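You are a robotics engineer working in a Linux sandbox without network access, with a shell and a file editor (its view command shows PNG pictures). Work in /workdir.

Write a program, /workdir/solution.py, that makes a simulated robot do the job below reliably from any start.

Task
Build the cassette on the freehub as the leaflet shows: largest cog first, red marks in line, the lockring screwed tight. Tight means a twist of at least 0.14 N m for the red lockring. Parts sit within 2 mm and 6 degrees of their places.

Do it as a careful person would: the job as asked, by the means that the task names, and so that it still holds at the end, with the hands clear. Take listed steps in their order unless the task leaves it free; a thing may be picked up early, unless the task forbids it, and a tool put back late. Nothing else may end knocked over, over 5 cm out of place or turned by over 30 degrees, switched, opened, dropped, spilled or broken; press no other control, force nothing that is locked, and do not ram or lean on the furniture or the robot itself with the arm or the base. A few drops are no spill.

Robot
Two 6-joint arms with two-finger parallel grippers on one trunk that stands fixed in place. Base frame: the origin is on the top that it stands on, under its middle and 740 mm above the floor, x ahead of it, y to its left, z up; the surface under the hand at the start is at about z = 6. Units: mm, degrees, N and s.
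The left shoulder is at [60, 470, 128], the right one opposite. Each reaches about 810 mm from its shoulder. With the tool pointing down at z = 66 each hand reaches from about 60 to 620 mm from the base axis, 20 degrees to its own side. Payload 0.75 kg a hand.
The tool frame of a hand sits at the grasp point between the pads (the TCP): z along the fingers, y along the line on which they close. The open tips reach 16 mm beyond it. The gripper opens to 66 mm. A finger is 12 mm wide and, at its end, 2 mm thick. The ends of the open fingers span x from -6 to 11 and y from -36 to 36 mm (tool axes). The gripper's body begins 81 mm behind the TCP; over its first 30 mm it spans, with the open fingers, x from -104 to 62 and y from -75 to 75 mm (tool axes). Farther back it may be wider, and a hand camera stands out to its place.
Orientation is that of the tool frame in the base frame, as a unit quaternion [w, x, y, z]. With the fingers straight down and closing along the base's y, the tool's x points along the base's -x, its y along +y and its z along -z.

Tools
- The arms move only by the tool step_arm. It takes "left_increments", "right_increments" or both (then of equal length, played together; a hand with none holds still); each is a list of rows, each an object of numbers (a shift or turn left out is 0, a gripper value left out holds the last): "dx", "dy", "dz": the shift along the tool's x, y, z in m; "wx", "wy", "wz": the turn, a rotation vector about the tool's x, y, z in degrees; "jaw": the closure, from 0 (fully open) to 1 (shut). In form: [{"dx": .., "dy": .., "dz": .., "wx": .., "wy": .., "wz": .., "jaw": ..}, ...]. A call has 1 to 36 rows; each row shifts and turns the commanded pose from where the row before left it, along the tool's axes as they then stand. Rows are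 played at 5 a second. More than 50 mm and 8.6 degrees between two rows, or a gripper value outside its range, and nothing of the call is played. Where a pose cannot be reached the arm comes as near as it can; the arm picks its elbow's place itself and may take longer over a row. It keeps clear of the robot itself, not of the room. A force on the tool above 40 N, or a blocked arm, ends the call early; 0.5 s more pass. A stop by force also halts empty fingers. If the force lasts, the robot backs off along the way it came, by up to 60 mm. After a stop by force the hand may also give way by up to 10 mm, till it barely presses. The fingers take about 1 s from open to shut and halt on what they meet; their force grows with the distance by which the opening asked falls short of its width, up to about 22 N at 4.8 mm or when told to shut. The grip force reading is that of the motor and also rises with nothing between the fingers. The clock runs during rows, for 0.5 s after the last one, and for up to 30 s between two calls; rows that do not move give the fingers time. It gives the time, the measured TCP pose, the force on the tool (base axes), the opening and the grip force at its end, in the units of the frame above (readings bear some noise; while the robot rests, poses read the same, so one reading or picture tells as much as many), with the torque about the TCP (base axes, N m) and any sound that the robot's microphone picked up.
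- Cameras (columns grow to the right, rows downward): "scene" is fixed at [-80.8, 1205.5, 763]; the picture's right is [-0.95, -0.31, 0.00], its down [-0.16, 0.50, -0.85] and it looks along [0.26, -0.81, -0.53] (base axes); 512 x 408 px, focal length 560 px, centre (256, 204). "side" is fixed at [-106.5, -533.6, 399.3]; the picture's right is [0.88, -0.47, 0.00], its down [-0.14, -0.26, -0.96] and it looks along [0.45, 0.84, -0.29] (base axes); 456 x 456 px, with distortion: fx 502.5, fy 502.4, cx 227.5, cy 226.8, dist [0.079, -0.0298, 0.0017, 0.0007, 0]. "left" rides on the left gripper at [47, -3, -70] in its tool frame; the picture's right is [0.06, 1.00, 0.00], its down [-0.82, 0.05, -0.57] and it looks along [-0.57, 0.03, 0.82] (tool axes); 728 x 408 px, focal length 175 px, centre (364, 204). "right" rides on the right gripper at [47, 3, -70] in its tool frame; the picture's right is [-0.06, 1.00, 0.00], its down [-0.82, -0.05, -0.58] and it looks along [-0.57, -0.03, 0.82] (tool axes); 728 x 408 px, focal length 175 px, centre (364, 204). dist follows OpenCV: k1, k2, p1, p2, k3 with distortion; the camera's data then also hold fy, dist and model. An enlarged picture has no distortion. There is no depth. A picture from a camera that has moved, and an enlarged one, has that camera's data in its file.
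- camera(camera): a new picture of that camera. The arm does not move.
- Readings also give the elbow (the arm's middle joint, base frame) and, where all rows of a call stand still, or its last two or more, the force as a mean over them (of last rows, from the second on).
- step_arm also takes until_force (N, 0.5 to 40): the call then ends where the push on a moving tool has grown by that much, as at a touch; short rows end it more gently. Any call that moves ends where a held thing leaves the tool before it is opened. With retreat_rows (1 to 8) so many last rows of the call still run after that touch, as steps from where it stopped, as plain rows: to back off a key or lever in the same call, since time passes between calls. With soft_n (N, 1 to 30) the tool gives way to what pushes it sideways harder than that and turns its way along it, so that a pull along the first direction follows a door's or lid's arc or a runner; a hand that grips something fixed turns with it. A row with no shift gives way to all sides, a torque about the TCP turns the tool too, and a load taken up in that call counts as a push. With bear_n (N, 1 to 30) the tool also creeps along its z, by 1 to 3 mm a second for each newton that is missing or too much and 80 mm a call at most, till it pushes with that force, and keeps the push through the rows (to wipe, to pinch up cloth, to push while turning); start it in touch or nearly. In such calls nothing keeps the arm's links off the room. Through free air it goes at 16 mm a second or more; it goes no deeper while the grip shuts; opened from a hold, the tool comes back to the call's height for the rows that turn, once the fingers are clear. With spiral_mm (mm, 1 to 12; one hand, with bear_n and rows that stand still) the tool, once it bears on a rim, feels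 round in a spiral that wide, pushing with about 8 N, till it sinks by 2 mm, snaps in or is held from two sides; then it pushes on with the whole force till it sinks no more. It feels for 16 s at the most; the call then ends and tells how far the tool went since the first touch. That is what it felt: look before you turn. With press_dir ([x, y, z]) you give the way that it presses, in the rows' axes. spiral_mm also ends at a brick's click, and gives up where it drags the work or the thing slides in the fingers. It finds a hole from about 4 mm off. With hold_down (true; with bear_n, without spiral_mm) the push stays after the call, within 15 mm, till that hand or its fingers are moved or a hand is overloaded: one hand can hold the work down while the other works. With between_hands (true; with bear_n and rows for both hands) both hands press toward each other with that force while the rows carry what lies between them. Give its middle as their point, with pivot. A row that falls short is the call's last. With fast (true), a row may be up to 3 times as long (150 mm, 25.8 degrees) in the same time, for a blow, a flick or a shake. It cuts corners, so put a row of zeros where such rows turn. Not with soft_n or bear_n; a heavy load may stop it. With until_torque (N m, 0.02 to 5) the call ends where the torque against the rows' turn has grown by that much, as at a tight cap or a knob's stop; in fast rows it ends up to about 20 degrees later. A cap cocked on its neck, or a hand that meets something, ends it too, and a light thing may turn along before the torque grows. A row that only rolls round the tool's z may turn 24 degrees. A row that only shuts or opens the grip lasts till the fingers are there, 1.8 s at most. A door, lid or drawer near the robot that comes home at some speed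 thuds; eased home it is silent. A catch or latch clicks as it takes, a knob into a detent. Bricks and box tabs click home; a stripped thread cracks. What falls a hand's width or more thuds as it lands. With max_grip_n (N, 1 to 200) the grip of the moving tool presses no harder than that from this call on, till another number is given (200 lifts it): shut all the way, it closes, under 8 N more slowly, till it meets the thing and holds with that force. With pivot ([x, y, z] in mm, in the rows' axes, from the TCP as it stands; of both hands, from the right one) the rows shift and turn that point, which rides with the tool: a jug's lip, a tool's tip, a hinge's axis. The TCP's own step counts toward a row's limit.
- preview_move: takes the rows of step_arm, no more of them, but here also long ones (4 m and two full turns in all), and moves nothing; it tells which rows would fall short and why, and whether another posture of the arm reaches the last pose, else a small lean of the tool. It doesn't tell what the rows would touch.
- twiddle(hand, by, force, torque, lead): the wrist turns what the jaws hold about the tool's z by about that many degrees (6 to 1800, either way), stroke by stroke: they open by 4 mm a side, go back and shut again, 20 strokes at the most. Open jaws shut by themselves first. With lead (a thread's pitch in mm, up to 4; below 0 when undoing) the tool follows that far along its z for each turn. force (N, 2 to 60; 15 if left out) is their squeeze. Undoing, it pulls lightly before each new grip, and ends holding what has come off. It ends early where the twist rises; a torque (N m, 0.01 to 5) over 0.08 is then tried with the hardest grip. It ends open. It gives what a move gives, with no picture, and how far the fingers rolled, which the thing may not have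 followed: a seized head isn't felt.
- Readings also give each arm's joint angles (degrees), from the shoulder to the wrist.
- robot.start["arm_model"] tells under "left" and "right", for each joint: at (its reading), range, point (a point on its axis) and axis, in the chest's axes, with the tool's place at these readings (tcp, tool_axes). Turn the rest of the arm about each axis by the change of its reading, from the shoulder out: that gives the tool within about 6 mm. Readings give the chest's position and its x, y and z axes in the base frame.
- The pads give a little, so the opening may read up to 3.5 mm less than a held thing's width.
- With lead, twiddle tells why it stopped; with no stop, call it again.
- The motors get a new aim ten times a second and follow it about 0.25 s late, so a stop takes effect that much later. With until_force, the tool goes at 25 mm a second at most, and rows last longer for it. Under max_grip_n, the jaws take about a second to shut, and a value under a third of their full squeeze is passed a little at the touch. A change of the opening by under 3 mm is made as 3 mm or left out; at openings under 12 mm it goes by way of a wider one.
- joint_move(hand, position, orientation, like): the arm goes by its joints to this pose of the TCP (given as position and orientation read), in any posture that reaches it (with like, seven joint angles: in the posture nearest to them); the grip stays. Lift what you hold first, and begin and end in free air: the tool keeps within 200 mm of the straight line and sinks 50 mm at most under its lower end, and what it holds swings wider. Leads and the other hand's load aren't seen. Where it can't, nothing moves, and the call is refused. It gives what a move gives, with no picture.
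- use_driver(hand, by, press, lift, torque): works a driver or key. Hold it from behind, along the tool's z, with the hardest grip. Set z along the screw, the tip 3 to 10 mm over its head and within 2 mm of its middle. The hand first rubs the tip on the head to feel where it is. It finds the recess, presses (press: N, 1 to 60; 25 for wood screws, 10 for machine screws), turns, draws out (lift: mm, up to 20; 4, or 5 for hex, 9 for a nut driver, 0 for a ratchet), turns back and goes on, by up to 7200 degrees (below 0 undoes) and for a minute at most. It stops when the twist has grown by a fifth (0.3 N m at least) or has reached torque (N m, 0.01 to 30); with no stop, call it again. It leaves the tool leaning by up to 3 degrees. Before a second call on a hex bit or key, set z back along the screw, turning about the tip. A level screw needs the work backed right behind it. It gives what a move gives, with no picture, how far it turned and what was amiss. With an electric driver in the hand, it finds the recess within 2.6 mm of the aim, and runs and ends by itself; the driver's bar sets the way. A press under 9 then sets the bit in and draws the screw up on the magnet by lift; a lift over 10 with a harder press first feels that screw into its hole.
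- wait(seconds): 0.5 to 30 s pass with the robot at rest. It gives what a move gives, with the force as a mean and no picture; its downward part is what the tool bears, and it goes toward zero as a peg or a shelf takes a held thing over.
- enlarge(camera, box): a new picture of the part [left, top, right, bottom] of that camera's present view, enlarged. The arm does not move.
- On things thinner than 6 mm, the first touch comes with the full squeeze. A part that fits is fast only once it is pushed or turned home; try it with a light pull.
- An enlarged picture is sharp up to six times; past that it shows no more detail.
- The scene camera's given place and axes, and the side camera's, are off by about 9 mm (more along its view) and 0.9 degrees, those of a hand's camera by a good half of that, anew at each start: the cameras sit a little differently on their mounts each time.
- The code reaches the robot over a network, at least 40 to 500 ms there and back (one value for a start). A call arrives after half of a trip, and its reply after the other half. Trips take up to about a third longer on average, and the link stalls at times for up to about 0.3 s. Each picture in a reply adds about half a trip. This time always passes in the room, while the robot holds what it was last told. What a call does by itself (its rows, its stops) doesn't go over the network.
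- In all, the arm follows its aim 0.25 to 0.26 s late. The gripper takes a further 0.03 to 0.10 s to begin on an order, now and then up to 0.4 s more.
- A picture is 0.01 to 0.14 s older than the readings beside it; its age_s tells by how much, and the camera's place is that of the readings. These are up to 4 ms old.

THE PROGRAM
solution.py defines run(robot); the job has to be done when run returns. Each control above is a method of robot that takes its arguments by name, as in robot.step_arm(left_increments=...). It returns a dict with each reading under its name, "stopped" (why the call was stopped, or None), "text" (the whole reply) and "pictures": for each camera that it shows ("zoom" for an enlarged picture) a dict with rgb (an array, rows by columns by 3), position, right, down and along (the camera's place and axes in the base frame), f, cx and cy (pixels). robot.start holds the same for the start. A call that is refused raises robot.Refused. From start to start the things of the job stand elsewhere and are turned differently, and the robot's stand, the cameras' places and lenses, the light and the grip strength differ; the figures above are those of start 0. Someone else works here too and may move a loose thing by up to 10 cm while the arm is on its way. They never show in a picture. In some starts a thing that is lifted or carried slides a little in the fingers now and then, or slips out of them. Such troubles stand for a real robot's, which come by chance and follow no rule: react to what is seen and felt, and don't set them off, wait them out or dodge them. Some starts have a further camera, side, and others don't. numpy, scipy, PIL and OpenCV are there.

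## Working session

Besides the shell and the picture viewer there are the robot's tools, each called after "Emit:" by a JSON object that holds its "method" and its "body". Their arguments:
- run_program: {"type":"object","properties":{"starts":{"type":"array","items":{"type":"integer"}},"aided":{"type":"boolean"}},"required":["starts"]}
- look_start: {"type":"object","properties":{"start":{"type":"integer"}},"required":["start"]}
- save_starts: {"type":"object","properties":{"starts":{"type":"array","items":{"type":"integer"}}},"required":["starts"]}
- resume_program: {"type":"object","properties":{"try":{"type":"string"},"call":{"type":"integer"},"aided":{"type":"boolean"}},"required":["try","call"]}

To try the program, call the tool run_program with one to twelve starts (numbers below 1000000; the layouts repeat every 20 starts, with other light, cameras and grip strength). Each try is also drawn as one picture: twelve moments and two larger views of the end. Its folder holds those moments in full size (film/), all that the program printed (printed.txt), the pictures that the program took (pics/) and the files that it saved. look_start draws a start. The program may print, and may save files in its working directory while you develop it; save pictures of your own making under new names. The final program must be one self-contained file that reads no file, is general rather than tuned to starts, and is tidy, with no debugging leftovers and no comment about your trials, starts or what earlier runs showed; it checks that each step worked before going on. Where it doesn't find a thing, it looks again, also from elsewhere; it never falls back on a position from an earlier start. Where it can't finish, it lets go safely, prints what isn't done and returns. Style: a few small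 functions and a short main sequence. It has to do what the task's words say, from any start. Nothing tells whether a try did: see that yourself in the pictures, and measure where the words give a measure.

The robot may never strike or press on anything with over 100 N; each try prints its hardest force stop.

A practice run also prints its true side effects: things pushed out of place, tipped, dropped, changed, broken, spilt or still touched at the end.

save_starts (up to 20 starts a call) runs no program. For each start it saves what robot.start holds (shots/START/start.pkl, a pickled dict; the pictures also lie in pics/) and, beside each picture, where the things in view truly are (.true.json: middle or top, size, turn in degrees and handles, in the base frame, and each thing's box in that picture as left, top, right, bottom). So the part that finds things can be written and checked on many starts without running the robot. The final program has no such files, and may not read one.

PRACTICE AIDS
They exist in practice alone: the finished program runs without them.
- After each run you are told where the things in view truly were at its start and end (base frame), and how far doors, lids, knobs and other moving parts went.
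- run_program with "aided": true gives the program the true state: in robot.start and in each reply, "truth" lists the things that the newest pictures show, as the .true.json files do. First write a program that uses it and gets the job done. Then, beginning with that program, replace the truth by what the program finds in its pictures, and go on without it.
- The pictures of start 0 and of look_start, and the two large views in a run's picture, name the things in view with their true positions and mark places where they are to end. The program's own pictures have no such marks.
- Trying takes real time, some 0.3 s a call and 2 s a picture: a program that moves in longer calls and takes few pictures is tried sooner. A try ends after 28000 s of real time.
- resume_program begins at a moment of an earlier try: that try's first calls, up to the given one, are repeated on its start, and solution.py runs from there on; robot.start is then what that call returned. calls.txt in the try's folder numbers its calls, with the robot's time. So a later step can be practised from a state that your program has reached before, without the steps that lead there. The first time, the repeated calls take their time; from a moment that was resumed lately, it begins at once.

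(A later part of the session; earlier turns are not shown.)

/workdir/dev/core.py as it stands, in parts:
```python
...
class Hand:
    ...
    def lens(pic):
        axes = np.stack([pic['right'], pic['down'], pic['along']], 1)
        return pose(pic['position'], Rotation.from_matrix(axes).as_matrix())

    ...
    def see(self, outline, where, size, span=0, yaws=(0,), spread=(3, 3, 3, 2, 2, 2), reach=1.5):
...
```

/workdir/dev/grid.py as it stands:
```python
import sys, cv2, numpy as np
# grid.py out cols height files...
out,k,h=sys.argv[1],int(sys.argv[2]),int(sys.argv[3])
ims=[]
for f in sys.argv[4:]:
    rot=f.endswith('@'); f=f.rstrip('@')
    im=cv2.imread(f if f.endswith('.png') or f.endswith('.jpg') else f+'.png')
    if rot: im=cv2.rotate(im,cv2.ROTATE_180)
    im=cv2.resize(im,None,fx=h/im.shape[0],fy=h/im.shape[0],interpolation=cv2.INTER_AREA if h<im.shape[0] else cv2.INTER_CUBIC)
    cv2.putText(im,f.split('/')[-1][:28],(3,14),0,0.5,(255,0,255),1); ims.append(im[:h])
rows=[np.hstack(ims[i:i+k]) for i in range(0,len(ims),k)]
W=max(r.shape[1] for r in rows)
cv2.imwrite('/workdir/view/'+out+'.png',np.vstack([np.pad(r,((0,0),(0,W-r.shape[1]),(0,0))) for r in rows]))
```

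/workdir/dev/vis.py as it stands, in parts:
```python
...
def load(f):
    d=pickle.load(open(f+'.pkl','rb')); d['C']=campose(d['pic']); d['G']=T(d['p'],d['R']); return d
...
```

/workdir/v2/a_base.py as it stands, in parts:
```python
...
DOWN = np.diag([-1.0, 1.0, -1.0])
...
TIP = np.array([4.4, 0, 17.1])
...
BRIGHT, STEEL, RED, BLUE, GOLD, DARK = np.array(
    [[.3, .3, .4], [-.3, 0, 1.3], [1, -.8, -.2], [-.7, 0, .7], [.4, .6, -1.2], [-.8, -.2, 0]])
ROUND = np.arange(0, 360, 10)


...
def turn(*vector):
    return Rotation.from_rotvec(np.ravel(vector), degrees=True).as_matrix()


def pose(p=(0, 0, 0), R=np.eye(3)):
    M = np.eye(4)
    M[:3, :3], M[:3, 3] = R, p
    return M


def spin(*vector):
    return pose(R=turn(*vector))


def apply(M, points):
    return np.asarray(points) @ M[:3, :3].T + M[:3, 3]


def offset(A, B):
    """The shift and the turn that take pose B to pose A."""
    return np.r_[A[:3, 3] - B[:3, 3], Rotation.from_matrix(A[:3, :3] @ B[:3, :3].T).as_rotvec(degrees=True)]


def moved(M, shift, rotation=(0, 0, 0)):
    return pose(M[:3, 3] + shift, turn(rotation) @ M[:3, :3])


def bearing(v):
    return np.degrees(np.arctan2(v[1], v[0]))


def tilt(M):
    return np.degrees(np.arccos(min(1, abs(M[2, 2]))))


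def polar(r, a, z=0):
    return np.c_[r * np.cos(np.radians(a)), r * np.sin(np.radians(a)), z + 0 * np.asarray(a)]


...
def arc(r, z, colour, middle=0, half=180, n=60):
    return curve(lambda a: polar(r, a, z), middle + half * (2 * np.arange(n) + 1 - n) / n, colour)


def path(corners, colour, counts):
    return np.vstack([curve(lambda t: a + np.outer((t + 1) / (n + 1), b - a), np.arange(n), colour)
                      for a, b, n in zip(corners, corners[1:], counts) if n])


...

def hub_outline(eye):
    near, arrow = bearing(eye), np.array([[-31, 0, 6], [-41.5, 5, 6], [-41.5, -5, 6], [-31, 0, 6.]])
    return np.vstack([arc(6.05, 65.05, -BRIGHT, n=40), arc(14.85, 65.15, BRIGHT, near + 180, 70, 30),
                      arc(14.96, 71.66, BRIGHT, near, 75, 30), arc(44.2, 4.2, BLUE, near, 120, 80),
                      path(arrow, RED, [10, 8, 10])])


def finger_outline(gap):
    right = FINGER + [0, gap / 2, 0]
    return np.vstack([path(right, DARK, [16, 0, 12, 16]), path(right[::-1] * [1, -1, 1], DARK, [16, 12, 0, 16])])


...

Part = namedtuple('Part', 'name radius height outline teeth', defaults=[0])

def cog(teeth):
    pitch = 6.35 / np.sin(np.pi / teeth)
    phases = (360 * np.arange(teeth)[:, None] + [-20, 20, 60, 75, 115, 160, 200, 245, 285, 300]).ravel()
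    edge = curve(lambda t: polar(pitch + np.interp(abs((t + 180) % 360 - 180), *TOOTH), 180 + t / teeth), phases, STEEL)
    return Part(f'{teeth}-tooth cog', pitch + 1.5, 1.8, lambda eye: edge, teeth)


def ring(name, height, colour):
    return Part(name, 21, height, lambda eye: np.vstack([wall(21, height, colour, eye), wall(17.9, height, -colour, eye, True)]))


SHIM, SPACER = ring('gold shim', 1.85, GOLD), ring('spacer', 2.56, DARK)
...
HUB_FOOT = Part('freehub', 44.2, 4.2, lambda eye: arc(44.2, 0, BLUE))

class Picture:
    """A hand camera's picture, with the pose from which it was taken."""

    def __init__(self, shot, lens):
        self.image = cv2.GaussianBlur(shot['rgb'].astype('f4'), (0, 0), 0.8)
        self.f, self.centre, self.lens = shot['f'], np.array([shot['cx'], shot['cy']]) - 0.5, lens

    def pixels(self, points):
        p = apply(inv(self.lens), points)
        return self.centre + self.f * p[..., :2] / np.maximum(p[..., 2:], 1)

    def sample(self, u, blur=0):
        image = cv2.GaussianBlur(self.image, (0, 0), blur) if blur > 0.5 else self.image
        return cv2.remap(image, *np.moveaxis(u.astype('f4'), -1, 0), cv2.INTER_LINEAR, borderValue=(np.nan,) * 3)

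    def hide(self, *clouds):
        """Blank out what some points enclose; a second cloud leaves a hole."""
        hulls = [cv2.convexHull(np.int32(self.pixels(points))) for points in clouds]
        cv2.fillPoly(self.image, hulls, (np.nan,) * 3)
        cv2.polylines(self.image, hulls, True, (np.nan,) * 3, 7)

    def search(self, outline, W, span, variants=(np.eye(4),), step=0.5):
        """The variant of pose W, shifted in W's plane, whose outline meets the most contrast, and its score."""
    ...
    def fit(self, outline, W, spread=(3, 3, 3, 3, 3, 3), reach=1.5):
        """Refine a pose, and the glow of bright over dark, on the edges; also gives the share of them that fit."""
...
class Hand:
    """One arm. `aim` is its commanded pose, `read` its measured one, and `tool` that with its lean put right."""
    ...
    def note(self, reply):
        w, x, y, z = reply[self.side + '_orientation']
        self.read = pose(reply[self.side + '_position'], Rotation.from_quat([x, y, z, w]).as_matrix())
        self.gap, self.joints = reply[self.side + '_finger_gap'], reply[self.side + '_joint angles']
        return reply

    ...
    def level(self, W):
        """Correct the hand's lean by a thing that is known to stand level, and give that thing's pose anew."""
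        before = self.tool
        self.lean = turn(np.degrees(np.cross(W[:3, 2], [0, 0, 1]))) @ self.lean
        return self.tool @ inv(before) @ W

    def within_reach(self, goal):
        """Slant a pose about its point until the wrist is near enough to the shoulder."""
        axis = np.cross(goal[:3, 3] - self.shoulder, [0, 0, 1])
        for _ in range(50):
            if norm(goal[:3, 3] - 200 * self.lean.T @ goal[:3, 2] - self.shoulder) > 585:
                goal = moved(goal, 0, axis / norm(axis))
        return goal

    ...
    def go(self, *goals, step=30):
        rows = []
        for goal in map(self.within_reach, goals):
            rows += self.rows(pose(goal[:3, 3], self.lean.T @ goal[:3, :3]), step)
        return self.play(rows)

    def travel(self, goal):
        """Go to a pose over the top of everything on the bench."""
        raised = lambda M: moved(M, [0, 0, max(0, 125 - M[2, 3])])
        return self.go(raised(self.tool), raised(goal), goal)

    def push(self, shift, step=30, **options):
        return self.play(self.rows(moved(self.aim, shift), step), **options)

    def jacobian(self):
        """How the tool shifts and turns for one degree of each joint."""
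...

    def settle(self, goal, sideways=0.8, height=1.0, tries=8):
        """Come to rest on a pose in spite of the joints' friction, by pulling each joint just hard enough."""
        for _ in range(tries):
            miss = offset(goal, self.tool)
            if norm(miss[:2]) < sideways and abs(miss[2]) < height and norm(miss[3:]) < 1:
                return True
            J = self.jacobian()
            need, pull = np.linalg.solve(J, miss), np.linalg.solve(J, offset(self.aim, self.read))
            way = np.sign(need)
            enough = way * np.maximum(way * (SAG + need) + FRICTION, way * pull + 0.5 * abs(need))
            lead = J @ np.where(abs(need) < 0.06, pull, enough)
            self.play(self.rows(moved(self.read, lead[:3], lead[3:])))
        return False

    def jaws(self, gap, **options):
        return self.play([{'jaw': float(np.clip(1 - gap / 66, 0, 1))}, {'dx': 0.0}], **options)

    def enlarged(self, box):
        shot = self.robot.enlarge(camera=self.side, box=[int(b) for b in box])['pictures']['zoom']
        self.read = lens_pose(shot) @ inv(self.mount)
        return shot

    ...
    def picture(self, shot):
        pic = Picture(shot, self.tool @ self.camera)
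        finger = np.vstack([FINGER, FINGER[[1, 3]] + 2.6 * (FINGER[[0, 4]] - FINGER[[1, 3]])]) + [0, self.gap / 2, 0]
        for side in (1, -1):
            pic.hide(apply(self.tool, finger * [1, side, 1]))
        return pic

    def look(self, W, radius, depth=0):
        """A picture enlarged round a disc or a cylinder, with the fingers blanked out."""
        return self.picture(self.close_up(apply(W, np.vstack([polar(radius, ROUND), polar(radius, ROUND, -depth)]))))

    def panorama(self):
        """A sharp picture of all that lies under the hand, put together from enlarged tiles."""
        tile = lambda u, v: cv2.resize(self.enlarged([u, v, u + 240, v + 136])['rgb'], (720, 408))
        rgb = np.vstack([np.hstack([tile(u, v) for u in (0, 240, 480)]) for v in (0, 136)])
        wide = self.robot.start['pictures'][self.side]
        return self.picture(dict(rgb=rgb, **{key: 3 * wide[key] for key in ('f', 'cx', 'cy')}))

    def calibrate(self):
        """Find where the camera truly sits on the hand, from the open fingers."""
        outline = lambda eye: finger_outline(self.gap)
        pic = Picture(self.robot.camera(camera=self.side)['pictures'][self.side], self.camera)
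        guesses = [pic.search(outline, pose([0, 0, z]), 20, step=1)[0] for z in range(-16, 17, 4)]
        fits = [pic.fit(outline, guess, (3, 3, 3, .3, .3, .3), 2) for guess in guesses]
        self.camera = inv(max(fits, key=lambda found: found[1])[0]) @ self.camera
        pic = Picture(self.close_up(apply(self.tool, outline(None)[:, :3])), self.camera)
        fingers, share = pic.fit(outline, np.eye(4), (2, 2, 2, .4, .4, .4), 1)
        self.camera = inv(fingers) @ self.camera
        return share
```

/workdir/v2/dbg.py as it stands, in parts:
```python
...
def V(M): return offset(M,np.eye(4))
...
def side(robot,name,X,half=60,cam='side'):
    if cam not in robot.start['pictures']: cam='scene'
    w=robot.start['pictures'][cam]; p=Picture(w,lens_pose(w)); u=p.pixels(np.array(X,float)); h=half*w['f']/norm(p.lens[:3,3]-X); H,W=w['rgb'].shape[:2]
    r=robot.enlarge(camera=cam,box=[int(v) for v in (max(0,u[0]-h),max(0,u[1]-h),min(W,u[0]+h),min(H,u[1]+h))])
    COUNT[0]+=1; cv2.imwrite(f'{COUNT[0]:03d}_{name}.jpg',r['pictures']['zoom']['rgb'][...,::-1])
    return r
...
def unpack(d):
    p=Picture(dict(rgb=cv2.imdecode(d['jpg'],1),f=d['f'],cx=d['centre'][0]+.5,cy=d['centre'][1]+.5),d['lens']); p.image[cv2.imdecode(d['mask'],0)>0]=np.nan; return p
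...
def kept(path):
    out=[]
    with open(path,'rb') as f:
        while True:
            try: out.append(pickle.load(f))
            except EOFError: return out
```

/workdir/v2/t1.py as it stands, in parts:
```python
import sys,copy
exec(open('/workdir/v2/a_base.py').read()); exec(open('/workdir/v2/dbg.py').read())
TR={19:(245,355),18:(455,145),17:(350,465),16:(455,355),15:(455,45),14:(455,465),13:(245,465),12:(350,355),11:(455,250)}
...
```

```bash
cd /workdir/v2 && python - <<'E'
import re
s=open('a_base.py').read()
old=s[s.index('def hub_outline(eye):'):s.index('def finger_outline')]
new='''def hub_outline(eye):
    """The freehub's frame lies in the middle of its top rim; the red arrow on its foot is on its -x."""
    near, arrow = bearing(eye), np.array([[-31, 0], [-41.5, 5], [-41.5, -5], [-31, 0]])
    return np.vstack([arc(6.05, -6.75, -BRIGHT, n=40), arc(14.85, -6.65, BRIGHT, near + 180, 70, 30),
                      arc(14.96, -0.14, BRIGHT, near, 75, 30), arc(44.2, FOOT, BLUE, near, 120, 80),
                      path(np.c_[arrow, [FOOT + 1.8] * 4], RED, [10, 8, 10])])


'''
s=s.replace(old,new)
s=s.replace("ROUND = np.arange(0, 360, 10)\n","""# The freehub: height of its top rim, and from there the face of its foot and the seat of the first part.
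TOP, FOOT, SEAT = 71.8, -67.6, -37.8
BORE = 16.3
ROUND = np.arange(0, 360, 10)
""")
old=s[s.index('    def settle(self'):s.index('            J = self.jacobian()')]
new='''    def settle(self, goal, held=np.eye(4), sideways=0.8, height=1.0, tries=8):
        """Bring a frame on the hand to rest on a pose in spite of the joints' friction, pulling each just enough."""
        for _ in range(tries):
            miss = offset(goal, self.tool @ held)
            if norm(miss[:2]) < sideways and abs(miss[2]) < height and norm(miss[3:]) < 1:
                return True
'''
s=s.replace(old,new)
s=s.replace("need, pull = np.linalg.solve(J, miss), np.linalg.solve(J, offset(self.aim, self.read))","need = np.linalg.solve(J, offset(goal @ inv(held), self.tool))\n            pull = np.linalg.solve(J, offset(self.aim, self.read))")
s=s.replace("max(0, 125 - M[2, 3])","max(0, 135 - M[2, 3])")
old=s[s.index('    def panorama(self'):s.index('    def calibrate')]
new='''    def see(self, part, W, span, guesses=(np.eye(4),), spread=(3, 3, 3, 3, 3, 3)):
        """Look for a part within some span of a pose; gives its pose and the share of its outline that fits."""
        pic = self.look(W, part.radius + span + 3)
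        return pic.fit(part.outline, pic.search(part.outline, W, span, guesses)[0], spread)

'''
s=s.replace(old,new)
s=s.replace('''class Picture:''','''def variants(yaws=(0,), tilts=(), heights=(0,)):
    leans = [np.zeros(3)] + [t * axis for t in tilts for axis in polar(1, ROUND[::6] + 5 * t)]
    return [pose([0, 0, z], turn(lean) @ turn(0, 0, a)) for z in heights for lean in leans for a in yaws]


def tooth_turns(part):
    return np.arange(-2, 3) * 72 / part.teeth if part.teeth else (0,)


class Picture:''')
open('a_base.py','w').write(s)
E
cat > b_job.py <<'E'


TIPS = pose(TIP, DOWN)
VANTAGES = [(330, 200), (330, 0), (330, 400), (200, 400), (450, 400), (450, 200), (450, 0), (200, 0), (200, 200)]


class Bench:
    """Overhead pictures of the bench, from which places of parts are suggested."""

    def __init__(self, hand, vantages):
        self.hand, self.vantages, self.views = hand, vantages, {}

    def view(self, spot):
        if spot not in self.views:
            self.hand.travel(pose([*spot, 200], DOWN))
            self.views[spot] = self.hand.picture(self.hand.enlarged([182, 0, 546, 204]))
        return self.views[spot]

    def places(self, part, heights):
        for least in (0.8, 0.6, 0.45):
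            for spot in self.vantages:
                pic = self.view(spot)
                under = pose([*(pic.lens[:2, 3] + 80 * pic.lens[:2, 2]), 0])
                W = pic.search(part.outline, under, 200, variants(tooth_turns(part), (), heights), 1)[0]
                W, share = pic.fit(part.outline, W, (4, 4, 8, 3, 3, 4), 3)
                LOG('  place', part.name, spot, V(W), round(share, 2))
                if share > least * part.clarity:
                    yield W
            if least < 0.8:
                self.views.clear()

    def forget(self, W, radius):
        for pic in self.views.values():
            pic.hide(apply(W, polar(radius, ROUND)))


def stance(hand, W, part):
    """The frame of the fingertips over a part: turned and slanted as the arm's reach asks."""
    away = W[:3, 3] - hand.shoulder
    heading = 20 * round((bearing(away) - bearing(W[:3, 0])) / 20) if norm(away[:2]) > 520 else 0
    upright = W @ spin(0, 0, heading)
    raised = moved(upright @ inv(TIPS), [0, 0, 30])
    slant = norm(offset(hand.within_reach(raised), raised)[3:])
    return spin(0, 0, heading) @ spin(0, -slant, 0)


def marked(pic, part, W):
    """Turn a cog's pose by whole teeth so that its red mark lies on -x."""
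    turns = 360 * np.arange(part.teeth) / part.teeth
    points = np.stack([polar(r, 180 + turns) for r in (19, 20, 21)])
    redness = np.nan_to_num(pic.sample(pic.pixels(apply(W, points))) @ RED).mean(0)
    return W @ spin(0, 0, turns[redness.argmax()])


def find(hand, bench, part):
    for W in bench.places(part, (22,)):
        W = pose(W[:3, 3])
        hand.travel(W @ pose([0, 0, 45]) @ stance(hand, W, part) @ inv(TIPS))
        pic = hand.look(W, part.radius + 25)
        W = pic.search(part.outline, W, 22, variants(tooth_turns(part), (), (-5, 0, 5)))[0]
        W, share = pic.fit(part.outline, W, (3, 3, 3, 3, 3, 3 if part.teeth else 0.1))
        LOG('  found', V(W), round(share, 2), snap='found')
        bench.forget(W, part.radius + 8)
        if share > 0.7 * part.clarity:
            return marked(pic, part, W) if part.teeth else W


def grip_across(hand, part, W):
    """Grip a part by its rim on both sides."""
    grip = stance(hand, W, part)
    hand.jaws(2 * part.radius + 14)
    hand.settle(W @ pose([0, 0, 7]) @ grip, TIPS, 1, 2, 4)
    W, share = hand.see(part, W, 4, spread=(3, 3, 3, 2, 2, 2 if part.teeth else 0.1))
    LOG('  near', V(W), round(share, 2), 'grip', V(grip)[3:], snap='near')
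    goal = W @ pose([0, 0, -4]) @ grip
    if part.radius > 27:
        aside = pose(16 * np.r_[grip[:2, 0], 0] * -1)
        hand.settle(W @ aside @ pose([0, 0, 5]) @ grip, TIPS, 1.5, 2, 3)
        hand.settle(W @ aside @ pose([0, 0, -4]) @ grip, TIPS, 1, 1, 4)
    ok = hand.settle(goal, TIPS, 0.8, 0.8)
    LOG('  down', ok, offset(goal, hand.tool @ TIPS))
    hand.jaws(0, max_grip_n=200)
    return W


def pry(hand, part, W):
    """Tip a cog up on its peg with one slanted finger, so that a finger finds room in its bore."""
    face = TIPS @ pose([0, 30, 10])
    under = lambda up: W @ pose([0, part.radius + 2, up - part.height], turn(-20, 0, 0))
    hand.jaws(60)
    hand.go(under(25) @ inv(face))
    hand.settle(under(15), face, 1, 2, 4)
    W, share = hand.see(part, W, 4)
    hand.settle(under(7), face, 0.8, 1.5, 4)
    hand.settle(under(0), face, 0.6)
    flat = W = hand.see(part, W, 2)[0]
    hand.jaws(46, max_grip_n=3)
    hand.note(hand.robot.wait(seconds=1))
    for rise in [4] + [1.5] * 14:
        hand.push([0, 0, rise], step=1.5)
        W, share = hand.see(part, W, 5, variants((-3, 0, 3), (4,)), (3, 3, 3, 6, 6, 4))
        LOG('   pry', V(inv(flat) @ W), round(share, 2), hand.gap, hand.read[:3, 3])
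        if tilt(inv(flat) @ W) > 5.5:
            break
    hand.jaws(66)
    hand.push([0, 0, 25])
    return W, flat


def grip_wall(hand, part, W):
    """Grip a cog that is too wide for the jaws between its rim and its bore."""
    W, flat = pry(hand, part, W)
    wall = part.radius - BORE
    grip = pose([0, BORE + wall / 2, 0])
    hand.go(pose([0, 0, 20]) @ W @ grip @ inv(TIPS))
    hand.jaws(wall + 11)
    hand.settle(W @ pose([0, 0, 8]) @ grip, TIPS, 1, 2, 4)
    W, share = hand.see(part, W, 6, variants((-3, 0, 3), (4,)), (3, 3, 3, 6, 6, 4))
    LOG('  free', V(inv(flat) @ W), round(share, 2), snap='free')
    hand.settle(W @ pose([0, 0, 2]) @ grip, TIPS, 0.8, 1, 4)
    goal = W @ pose([0, 0, -3]) @ grip
    ok = hand.settle(goal, TIPS, 0.8, 0.5, 6)
    LOG('  down', ok, offset(goal, hand.tool @ TIPS))
    hand.jaws(0, max_grip_n=200)
    return W


def take(hand, part, W):
    """Pick a part up; gives its pose in the hand, or None."""
    W = (grip_wall if part.radius > 33 else grip_across)(hand, part, W)
    held = inv(hand.tool) @ W
    if hand.gap > 10:
        hand.push([0, 0, 30], step=5)
        W, share = hand.see(part, hand.tool @ held, 5, variants(tooth_turns(part), (4,)), (3, 3, 3, 4, 4, 4 if part.teeth else 0.1))
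        held = inv(hand.tool) @ W
        LOG('  lifted', V(inv(TIPS) @ held), round(share, 2), hand.gap, snap='lifted')
        if hand.gap > 10 and share > 0.6 * part.clarity:
            return held
    LOG('  no grip', hand.gap)
    hand.jaws(66)
    hand.push([0, 0, 30])


def see_hub(hand, hub, span=6, guesses=(np.eye(4),)):
    """Look at the freehub from in front with an empty hand; gives the picture and its pose."""
    hand.travel(hub @ pose([-35, 0, 30]) @ inv(TIPS))
    pic = hand.look(hub, 46 + span, -FOOT)
    found, share = pic.fit(hub_outline, pic.search(hub_outline, hub, span, guesses)[0], (4, 4, 4, 3, 3, 3), 3)
    return pic, found, share


def find_hub(hand, bench):
    for W in bench.places(HUB_FOOT, (TOP + FOOT,)):
        hub = pose([*W[:2, 3], TOP])
        for span in (30, 6):
            pic, hub, share = see_hub(hand, hub, span, variants(range(-20, 21, 10), (3,), (-6, 0, 6)))
            hub = hand.level(hub)
            LOG('hub', V(hub), round(share, 2), snap='hub')
        if share > 0.6:
            bench.views.clear()
            return hub


def mount(hand, hub, part, held):
    """Centre a held part over the freehub and let it slide on."""
    if not part.teeth:
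        held = held @ spin(0, 0, bearing(hub[:3, 0]) - bearing((hand.tool @ held)[:3, 0]))
    over = lambda up: hub @ pose([0, 0, part.height + up])
    hand.travel(over(25) @ inv(held))
    hand.settle(over(10), held, 1, 2, 4)
    for k in range(8):
        pic = hand.look(hub, 50, -FOOT)
        W = pic.search(part.outline, hand.tool @ held, 4, variants((-3, 0, 3) if part.teeth else (0,), (4,)))[0]
        W, share = pic.fit(part.outline, W, (2, 2, 2, 3, 3, 3 if part.teeth else 0.1))
        held = inv(hand.tool) @ W
        KEEP('over', pic, part=part.name, W=W, hub=hub, k=k)
        LOG('   held', V(inv(TIPS) @ held), round(share, 2), snap='held' if k else None)
        pic.hide(apply(W, polar(part.radius, ROUND)), apply(W, polar(BORE, ROUND, -1)))
        guess = pic.search(hub_outline, hub, 8, variants(heights=(-3, 0, 3)))[0] if k == 0 else hub
        hub, seen = pic.fit(hub_outline, guess, (2, 2, 2, 1, 1, 0.5))
        miss = V(inv(over(3)) @ W)
        LOG('   hub', V(hub), round(seen, 2), 'miss', miss, CALLS[0], snap='hubtop' if k else None)
        if norm(miss[:2]) < 0.35 and abs(miss[2]) < 1.2 and norm(miss[3:]) < 1.5:
            break
        hand.settle(over(3), held, 0.25, 0.8, 30)
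    hand.jaws(hand.gap + 10)
    hand.push([0, 0, 25])
    hand.jaws(66)


def seated(hand, hub, part, top):
    pic, hub, share = see_hub(hand, hub)
    hub = hand.level(hub)
    pic.lens = hand.tool @ hand.camera
    KEEP('seat', pic, part=part.name, hub=hub, top=top)
    LOG('  hub', V(hub), round(share, 2))
    pic.hide(apply(hub, np.vstack([polar(17.3, ROUND), polar(17.3, ROUND, top)])))
    W = pic.search(part.outline, hub @ pose([0, 0, top]), 1, variants(tooth_turns(part), (), (-4, -2, 0, 2, 4)))[0]
    W, share = pic.fit(part.outline, W, (0.5, 0.5, 3, 1, 1, 3 if part.teeth else 0.1))
    LOG('  SEAT', part.name, V(inv(hub @ pose([0, 0, top])) @ W), round(share, 2), snap='seat')
    return hub, share > 0.5 * part.clarity


def run(robot):
    left, right = Hand(robot, 'left'), Hand(robot, 'right')
    left.calibrate()
    right.calibrate()
    right.travel(pose([300, -330, 260], DOWN))
    bench = Bench(left, VANTAGES)
    hub = find_hub(left, bench)
    top = SEAT
    for part in [SHIM] + [p for teeth in range(19, 10, -1) for p in (cog(teeth), SPACER)][:-1]:
        top += part.height
        for attempt in range(3):
            LOG(part.name, attempt, left.reply['time'], CALLS[0])
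            W = find(left, bench, part)
            held = None if W is None else take(left, part, W)
            if held is not None:
                break
            bench.views.clear()
        else:
            return
        mount(left, hub, part, held)
        hub, ok = seated(left, hub, part, top)
        bench.forget(hub @ pose([0, 0, top]), 45)
        if not ok:
            side(robot, 'fail', hub[:3, 3], 50)
            return
E
python - <<'E'
s=open('/workdir/v2/a_base.py').read()
s=s.replace("Part = namedtuple('Part', 'name radius height outline teeth', defaults=[0])","Part = namedtuple('Part', 'name radius height outline clarity teeth', defaults=[1, 0])")
s=s.replace("lambda eye: edge, teeth)","lambda eye: edge, 1, teeth)")
s=s.replace("wall(17.9, height, -colour, eye, True)]))","wall(17.9, height, -colour, eye, True)]), 0.6)")
open('/workdir/v2/a_base.py','w').write(s)
E
cat >> dbg.py <<'E'
_snap=snap
def LOG(*a,snap=None):
    print(*a)
    if snap: _snap(snap)
KEEP=keep
E
cat > mk.sh <<'E'
cd /workdir/v2 && cat a_base.py b_job.py dbg.py "$@" > ../solution.py && python -m py_compile ../solution.py && echo ok
E
sh mk.sh
```

```text
ok
```

Emit:
{"method": "run_program", "body": {"starts": [0,1]}}

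```text
start 0: the program ran to its end; ended at 66 s after 59 calls; force stops 0; side effects: none; picture: runs/016_start0/film.png
truly, at the start (base frame, mm): gold base shim middle [295.0, 30.0, 21.0], turned -90.0 degrees; nineteen-tooth cog middle [245.0, 355.0, 21.0], turned -98.0 degrees; black cog spacer middle [225.0, 100.0, 21.0], turned -90.0 degrees; eighteen-tooth cog middle [455.0, 145.0, 21.0], turned -91.0 degrees; black cog spacer middle [225.0, 30.0, 21.0], turned -90.0 degrees; seventeen-tooth cog middle [350.0, 465.0, 21.0], turned -84.0 degrees; black cog spacer middle [225.0, -40.0, 21.0], turned -90.0 degrees; sixteen-tooth cog middle [455.0, 355.0, 21.0], turned -94.0 degrees; black cog spacer middle [295.0, 100.0, 21.0], turned -90.0 degrees; fifteen-tooth cog middle [455.0, 45.0, 21.0], turned -87.0 degrees; black cog spacer middle [295.0, -40.0, 21.0], turned -90.0 degrees; fourteen-tooth cog middle [455.0, 465.0, 21.0], turned -97.0 degrees; black cog spacer middle [365.0, 100.0, 21.0], turned -90.0 degrees; thirteen-tooth cog middle [245.0, 465.0, 21.0], turned -90.0 degrees; black cog spacer middle [365.0, 30.0, 21.0], turned -90.0 degrees; twelve-tooth cog middle [350.0, 355.0, 21.0], turned -83.0 degrees
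truly, at the end (base frame, mm): gold base shim middle [310.0, 215.0, 35.0], turned -97.0 degrees; nineteen-tooth cog middle [245.0, 355.0, 21.0], turned -98.0 degrees; black cog spacer middle [225.0, 100.0, 21.0], turned -90.0 degrees; eighteen-tooth cog middle [455.0, 145.0, 21.0], turned -91.0 degrees; black cog spacer middle [225.0, 30.0, 21.0], turned -90.0 degrees; seventeen-tooth cog middle [350.0, 465.0, 21.0], turned -84.0 degrees; black cog spacer middle [225.0, -40.0, 21.0], turned -90.0 degrees; sixteen-tooth cog middle [455.0, 355.0, 21.0], turned -94.0 degrees; black cog spacer middle [295.0, 100.0, 21.0], turned -90.0 degrees; fifteen-tooth cog middle [455.0, 45.0, 21.0], turned -87.0 degrees; black cog spacer middle [295.0, -40.0, 21.0], turned -90.0 degrees; fourteen-tooth cog middle [455.0, 465.0, 21.0], turned -97.0 degrees; black cog spacer middle [365.0, 100.0, 21.0], turned -90.0 degrees; thirteen-tooth cog middle [245.0, 465.0, 21.0], turned -90.0 degrees; black cog spacer middle [365.0, 30.0, 21.0], turned -90.0 degrees; twelve-tooth cog middle [350.0, 355.0, 21.0], turned -83.0 degrees
  place freehub (330, 200) [299.66 220.13   4.87   0.19   1.9   -0.  ] 1.0
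hub [310.25 222.86  72.41   0.     0.     2.84] 0.84
hub [309.72 221.87  72.72  -0.     0.     2.69] 0.95
gold shim 0 12.4 6
  place gold shim (330, 200) [301.92  31.12  19.15   1.18  -0.08   0.  ] 0.8
  found [296.83  36.95  22.75   0.3    0.75  -0.  ] 0.72
  near [297.1   36.14  23.17   0.33  -0.12  -0.  ] 0.71 grip [0. 0. 0.]
  down False [ 0.07  0.77 -0.62  0.02  0.03 -0.01]
  lifted [ 0.24 -0.07  3.06  0.09 -0.33 -0.09] 0.78 40.0
   held [ 0.38 -0.08  2.64  0.17 -0.42  2.71] 0.65
   hub [309.63 219.45  72.82  -0.12  -0.09   2.73] 0.94 miss [ 0.52  2.1   6.04  0.07 -0.05  0.04] 25
   held [ 0.31 -0.09  2.78  0.26 -0.23  2.71] 0.63
   hub [309.34 219.63  72.86  -0.13  -0.11   2.78] 0.96 miss [ 0.14  0.06 -0.31  0.18  0.07  0.03] 42
  hub [309.78 221.87  72.96   0.    -0.     2.72] 0.97
  SEAT gold shim [-1.65  0.04  5.09 -0.04 -0.06 -0.  ] 0.28

start 1: the program ran to its end; ended at 154 s after 134 calls; force stops 0; side effects: none; picture: runs/016_start1/film.png
truly, at the start (base frame, mm): gold base shim middle [295.0, -20.0, 21.0], turned -90.0 degrees; nineteen-tooth cog middle [245.0, 305.0, 21.0], turned -98.0 degrees; black cog spacer middle [225.0, 50.0, 21.0], turned -90.0 degrees; eighteen-tooth cog middle [455.0, 95.0, 21.0], turned -91.0 degrees; black cog spacer middle [225.0, -20.0, 21.0], turned -90.0 degrees; seventeen-tooth cog middle [350.0, 415.0, 21.0], turned -84.0 degrees; black cog spacer middle [225.0, -90.0, 21.0], turned -90.0 degrees; sixteen-tooth cog middle [455.0, 305.0, 21.0], turned -94.0 degrees; black cog spacer middle [295.0, 50.0, 21.0], turned -90.0 degrees; fifteen-tooth cog middle [455.0, -5.0, 21.0], turned -87.0 degrees; black cog spacer middle [295.0, -90.0, 21.0], turned -90.0 degrees; fourteen-tooth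 cog middle [455.0, 415.0, 21.0], turned -97.0 degrees; black cog spacer middle [365.0, 50.0, 21.0], turned -90.0 degrees; thirteen-tooth cog middle [245.0, 415.0, 21.0], turned -90.0 degrees; black cog spacer middle [365.0, -20.0, 21.0], turned -90.0 degrees; twelve-tooth cog middle [350.0, 305.0, 21.0], turned -83.0 degrees
truly, at the end (base frame, mm): gold base shim middle [310.0, 165.0, 67.0], turned -94.0 degrees; nineteen-tooth cog middle [245.0, 305.0, 21.0], turned -98.0 degrees; black cog spacer middle [225.0, 50.0, 21.0], turned -90.0 degrees; eighteen-tooth cog middle [455.0, 95.0, 21.0], turned -91.0 degrees; black cog spacer middle [225.0, -20.0, 21.0], turned -90.0 degrees; seventeen-tooth cog middle [350.0, 415.0, 21.0], turned -84.0 degrees; black cog spacer middle [225.0, -90.0, 21.0], turned -90.0 degrees; sixteen-tooth cog middle [455.0, 305.0, 21.0], turned -94.0 degrees; black cog spacer middle [295.0, 50.0, 21.0], turned -90.0 degrees; fifteen-tooth cog middle [455.0, -5.0, 21.0], turned -87.0 degrees; black cog spacer middle [295.0, -90.0, 21.0], turned -90.0 degrees; fourteen-tooth cog middle [455.0, 415.0, 21.0], turned -97.0 degrees; black cog spacer middle [365.0, 50.0, 21.0], turned -90.0 degrees; thirteen-tooth cog middle [245.0, 415.0, 21.0], turned -90.0 degrees; black cog spacer middle [365.0, -20.0, 21.0], turned -90.0 degrees; twelve-tooth cog middle [350.0, 305.0, 21.0], turned -83.0 degrees
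  place freehub (330, 200) [292.01 163.25   6.84  -1.57   2.65  -0.  ] 1.0
hub [303.24 171.11  70.89  -0.     0.     1.25] 0.44
hub [307.25 172.14  73.2   -0.     0.     0.82] 0.96
gold shim 0 13.3 6
  place gold shim (330, 200) [309.28 175.27  21.47   0.04   0.2   -0.  ] 0.15
  place gold shim (330, 0) [295.85  -8.57  19.82  -0.27   0.66   0.03] 0.86
  found [295.14 -12.35  24.18  -1.51  -0.72   0.  ] 0.72
  near [295.34 -12.6   23.95   0.54   0.08   0.  ] 0.65 grip [  0.   0. -60.]
  down True [-0.52  0.26  0.12 -0.02  0.23  0.07]
  lifted [-0.42  0.22  4.23 -0.62 -0.79 59.92] 0.77 40.0
   held [-0.5   0.22  4.44 -1.7   0.16 60.62] 0.55
   hub [307.27 170.66  73.84  -0.36  -0.34   0.64] 0.95 miss [-0.34  0.5   8.18 -0.29  1.44  0.17] 21
   held [-0.48  0.26  4.24 -0.55 -0.04 60.63] 0.64
   hub [307.32 170.77  73.61  -0.24  -0.35   0.78] 0.94 miss [-0.29 -0.68 -0.76  0.8  -0.64  0.07] 27
   held [-0.48  0.22  4.19 -0.69 -0.3  60.63] 0.67
   hub [307.19 170.63  73.65  -0.29  -0.39   0.69] 0.95 miss [-0.3  -0.25 -0.04 -0.17 -0.11 -0.23] 33
   held [-0.49  0.21  4.25 -0.53 -0.13 60.63] 0.64
   hub [307.38 170.58  73.9   -0.29  -0.39   0.66] 0.93 miss [-0.19 -0.36  0.17  0.02 -0.08  0.2 ] 34
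   held [-0.49  0.22  4.19 -0.57 -0.07 60.63] 0.64
   hub [307.46 170.8   73.85  -0.28  -0.37   0.74] 0.94 miss [-0.44 -0.5  -0.21  0.1   0.03 -0.01] 59
   held [-0.41  0.23  4.47 -2.28  0.4  60.61] 0.59
   hub [307.35 170.6   73.7   -0.3   -0.37   0.68] 0.95 miss [ 0.25 -0.26  0.92 -1.28  1.01  0.05] 65
   held [-0.52  0.22  4.3  -0.53 -0.21 60.62] 0.69
   hub [307.18 171.05  73.37  -0.19  -0.35   0.74] 0.95 miss [-0.99 -0.5  -0.44  1.01 -1.4  -0.  ] 95
   held [-0.47  0.19  4.22 -0.16  0.01 60.62] 0.63
   hub [307.49 170.71  73.79  -0.25  -0.36   0.75] 0.93 miss [-0.43  0.18 -0.88  0.47  0.03 -0.07] 106
  hub [307.21 171.55  73.79  -0.    -0.     0.78] 0.93
  SEAT gold shim [-1.02 -0.   -0.31  0.   -0.01  0.  ] 0.0
```

```bash
cd /workdir && ls runs/016_start0/*.jpg runs/016_start1/*.jpg | tr '\n' ' '; python dev/grid.py a 3 480 runs/016_start0/*_held.jpg runs/016_start0/*_seat.jpg runs/016_start0/*_fail.jpg $(ls runs/016_start1/*_held.jpg | tail -1) runs/016_start1/*_seat.jpg runs/016_start1/*_fail.jpg
```

```text
runs/016_start0/001_hub.jpg runs/016_start0/002_hub.jpg runs/016_start0/003_found.jpg runs/016_start0/004_near.jpg runs/016_start0/005_lifted.jpg runs/016_start0/006_held.jpg runs/016_start0/007_hubtop.jpg runs/016_start0/008_seat.jpg runs/016_start0/009_fail.jpg runs/016_start1/001_hub.jpg runs/016_start1/002_hub.jpg runs/016_start1/003_found.jpg runs/016_start1/004_near.jpg runs/016_start1/005_lifted.jpg runs/016_start1/006_held.jpg runs/016_start1/007_hubtop.jpg runs/016_start1/008_held.jpg runs/016_start1/009_hubtop.jpg runs/016_start1/010_held.jpg runs/016_start1/011_hubtop.jpg runs/016_start1/012_held.jpg runs/016_start1/013_hubtop.jpg runs/016_start1/014_held.jpg runs/016_start1/015_hubtop.jpg runs/016_start1/016_held.jpg runs/016_start1/017_hubtop.jpg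 runs/016_start1/018_held.jpg runs/016_start1/019_hubtop.jpg runs/016_start1/020_seat.jpg runs/016_start1/021_fail.jpg 
```

View /workdir/view/a.png

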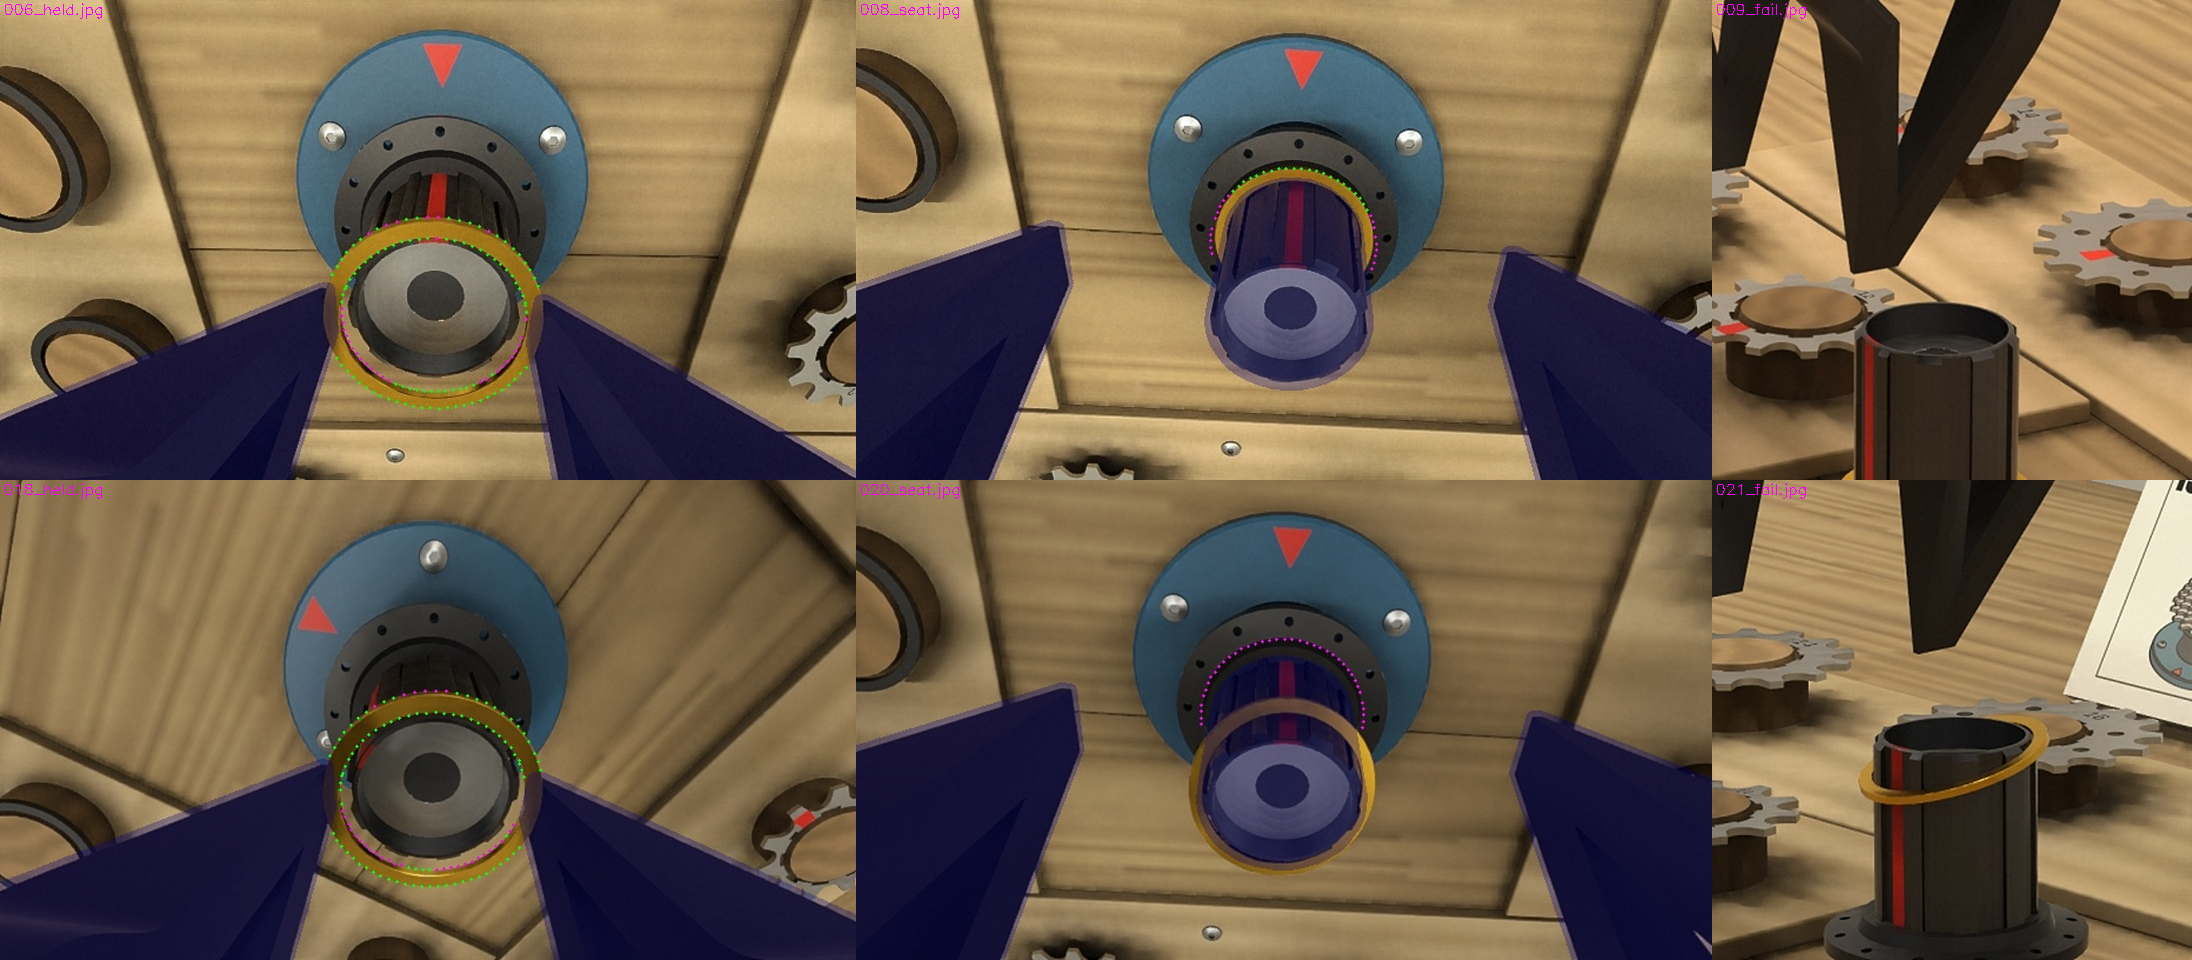

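```bash
cd /workdir/v2 && cat > t2.py <<'E'
import sys
exec(open('/workdir/v2/a_base.py').read()); exec(open('/workdir/v2/dbg.py').read())
def unroll(pic,W,r0=13,r1=24):
    a=np.arange(0,360,.25); R=np.arange(r1,r0,-.05); P=np.stack([polar(r,a) for r in R])
    im=cv2.remap(pic.raw,*np.moveaxis(pic.pixels(apply(W,P)).astype('f4'),-1,0),cv2.INTER_CUBIC)[...,::-1].copy()
    im=(255*(im/255.)**.7).astype('u1')
    for r in (21,17.9): im[int(round((r1-r)/.05)),::12]=(255,0,255)
    return im
ims=[]
for k,i in ((0,1),(1,-2)):
    d=[d for d in kept(f'/workdir/runs/016_start{k}/kept.pkl') if d['tag']=='over'][i]; p=unpack(d['pic']); W=d['W']; W=W@spin(0,0,bearing(-apply(inv(W),p.lens[:3,3]))); ims.append(unroll(p,W)); print(p.f,p.raw.shape)
K=pickle.load(open('/workdir/runs/013_start19/kept.pkl','rb'))
for d in [d for d in K if d['tag']=='over'][1:3]+[d for d in K if d['tag']=='ring'][3:4]:
    p=Picture(d['pic'],d['tool']@d['camera']); ims.append(unroll(p,d['W']))
cv2.imwrite('/workdir/view/a.png',np.vstack(ims))
E
python t2.py
```

```text
441.5 (408, 728, 3)
415.8 (408, 728, 3)
```

View /workdir/view/a.png

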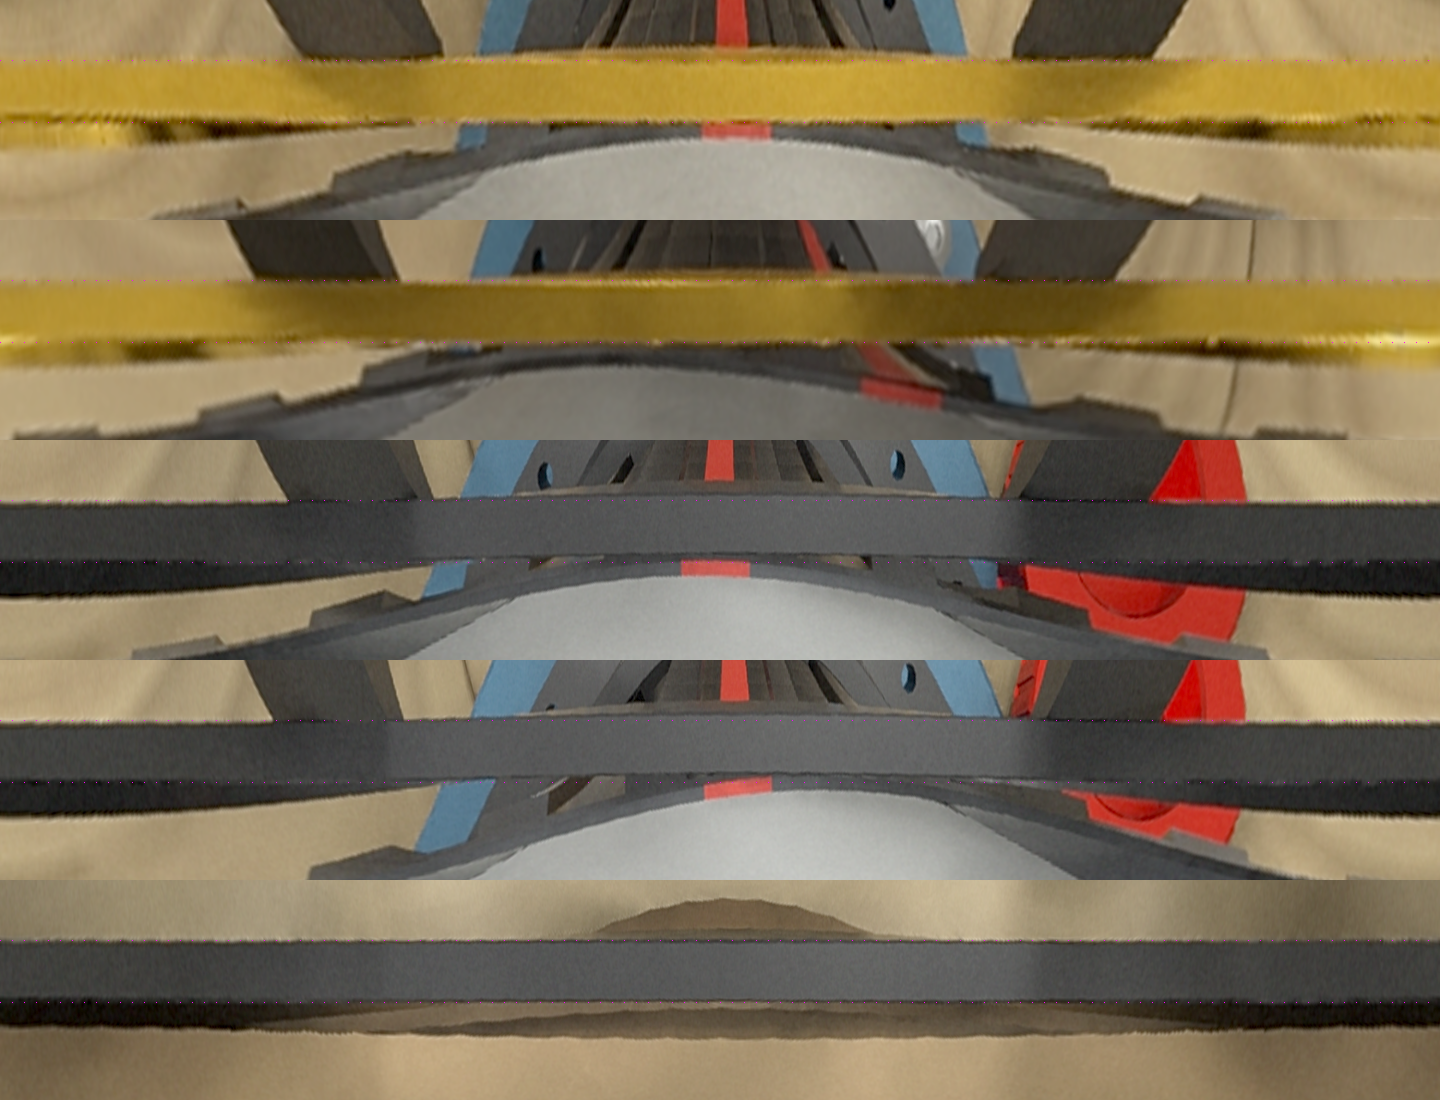

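```bash
cd /workdir && python - <<'E'
import re
t=open('runs/014_start19/printed.txt').read()
i=t.index('[[');print(t[i:t.index(']]',i)+2])
for j in (0,3,4):
    s=t[t.index(f'joint {j}'):]; s=s[:s.index(']]')]
    rows=[[float(x) for x in re.findall(r'-?\d+\.\d*',r)] for r in s.split(']')]
    print('joint',j,' '.join(f'{u:.2f}>{q:.2f}' for u,q in zip(rows[0],rows[1])))
E
```

```text
[[-4.47 -0.23 -3.84 -2.29 -2.45 -0.  ]
 [-4.32  0.24  3.92 -2.27  2.48  0.  ]
 [-0.   -6.22 -4.83  0.04  0.   -0.  ]
 [ 0.    0.71  0.71 -0.65  0.71  0.01]
 [ 0.    0.7   0.7   0.66  0.7   0.01]
 [-1.    0.    0.    0.38 -0.01  1.  ]]
joint 0 -0.48>-0.33 -0.47>-0.30 -0.44>-0.27 -0.42>-0.40 -0.39>-0.15 -0.36>-0.17 -0.35>-0.16 -0.31>0.00 -0.29>-0.00 -0.28>-0.16 -0.27>-0.17 -0.21>0.00 -0.16>0.00 -0.15>0.00 0.11>-0.01 0.15>0.00 0.16>0.00 0.16>0.00 0.18>0.03 0.20>0.01 0.21>0.07 0.23>0.01 0.26>0.01 0.26>-0.01 0.28>0.12 0.30>0.08 0.30>0.19 0.30>0.08 0.31>0.17 0.34>0.06 0.40>0.23 0.40>0.09 0.41>0.18 0.43>0.21 0.44>0.23 0.48>0.25
joint 3 -0.68>-0.35 -0.68>-0.37 -0.68>-0.53 -0.66>-0.79 -0.65>-0.39 -0.61>-0.35 -0.60>-0.24 -0.56>-0.29 -0.46>-0.24 -0.42>-0.15 -0.40>-0.64 -0.40>-0.29 -0.39>-0.26 -0.33>-0.35 -0.29>0.00 -0.28>-0.02 -0.23>-0.02 -0.19>-0.02 -0.15>0.00 0.17>0.00 0.18>0.00 0.21>0.00 0.22>0.00 0.32>0.00 0.33>0.24 0.34>-0.02 0.34>0.29 0.41>0.09 0.48>0.40 0.51>0.64 0.52>0.33 0.55>0.13 0.56>0.59 0.57>0.62 0.57>0.64 0.69>0.46
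joint 4 -0.70>-0.18 -0.68>-0.49 -0.64>-0.20 -0.57>-0.55 -0.54>-0.39 -0.50>-0.04 -0.46>-0.20 -0.46>-0.53 -0.44>-0.47 -0.41>-0.63 -0.39>0.00 -0.37>-0.14 -0.21>-0.14 -0.19>-0.02 -0.18>0.02 -0.11>0.02 0.11>0.04 0.12>0.02 0.15>-0.02 0.20>-0.00 0.25>0.39 0.26>0.02 0.27>0.10 0.32>0.02 0.33>0.22 0.37>0.00 0.42>0.10 0.42>0.02 0.47>0.10 0.48>0.39 0.55>0.35 0.57>0.47 0.61>0.28 0.62>0.37 0.67>0.51 0.68>0.49
```

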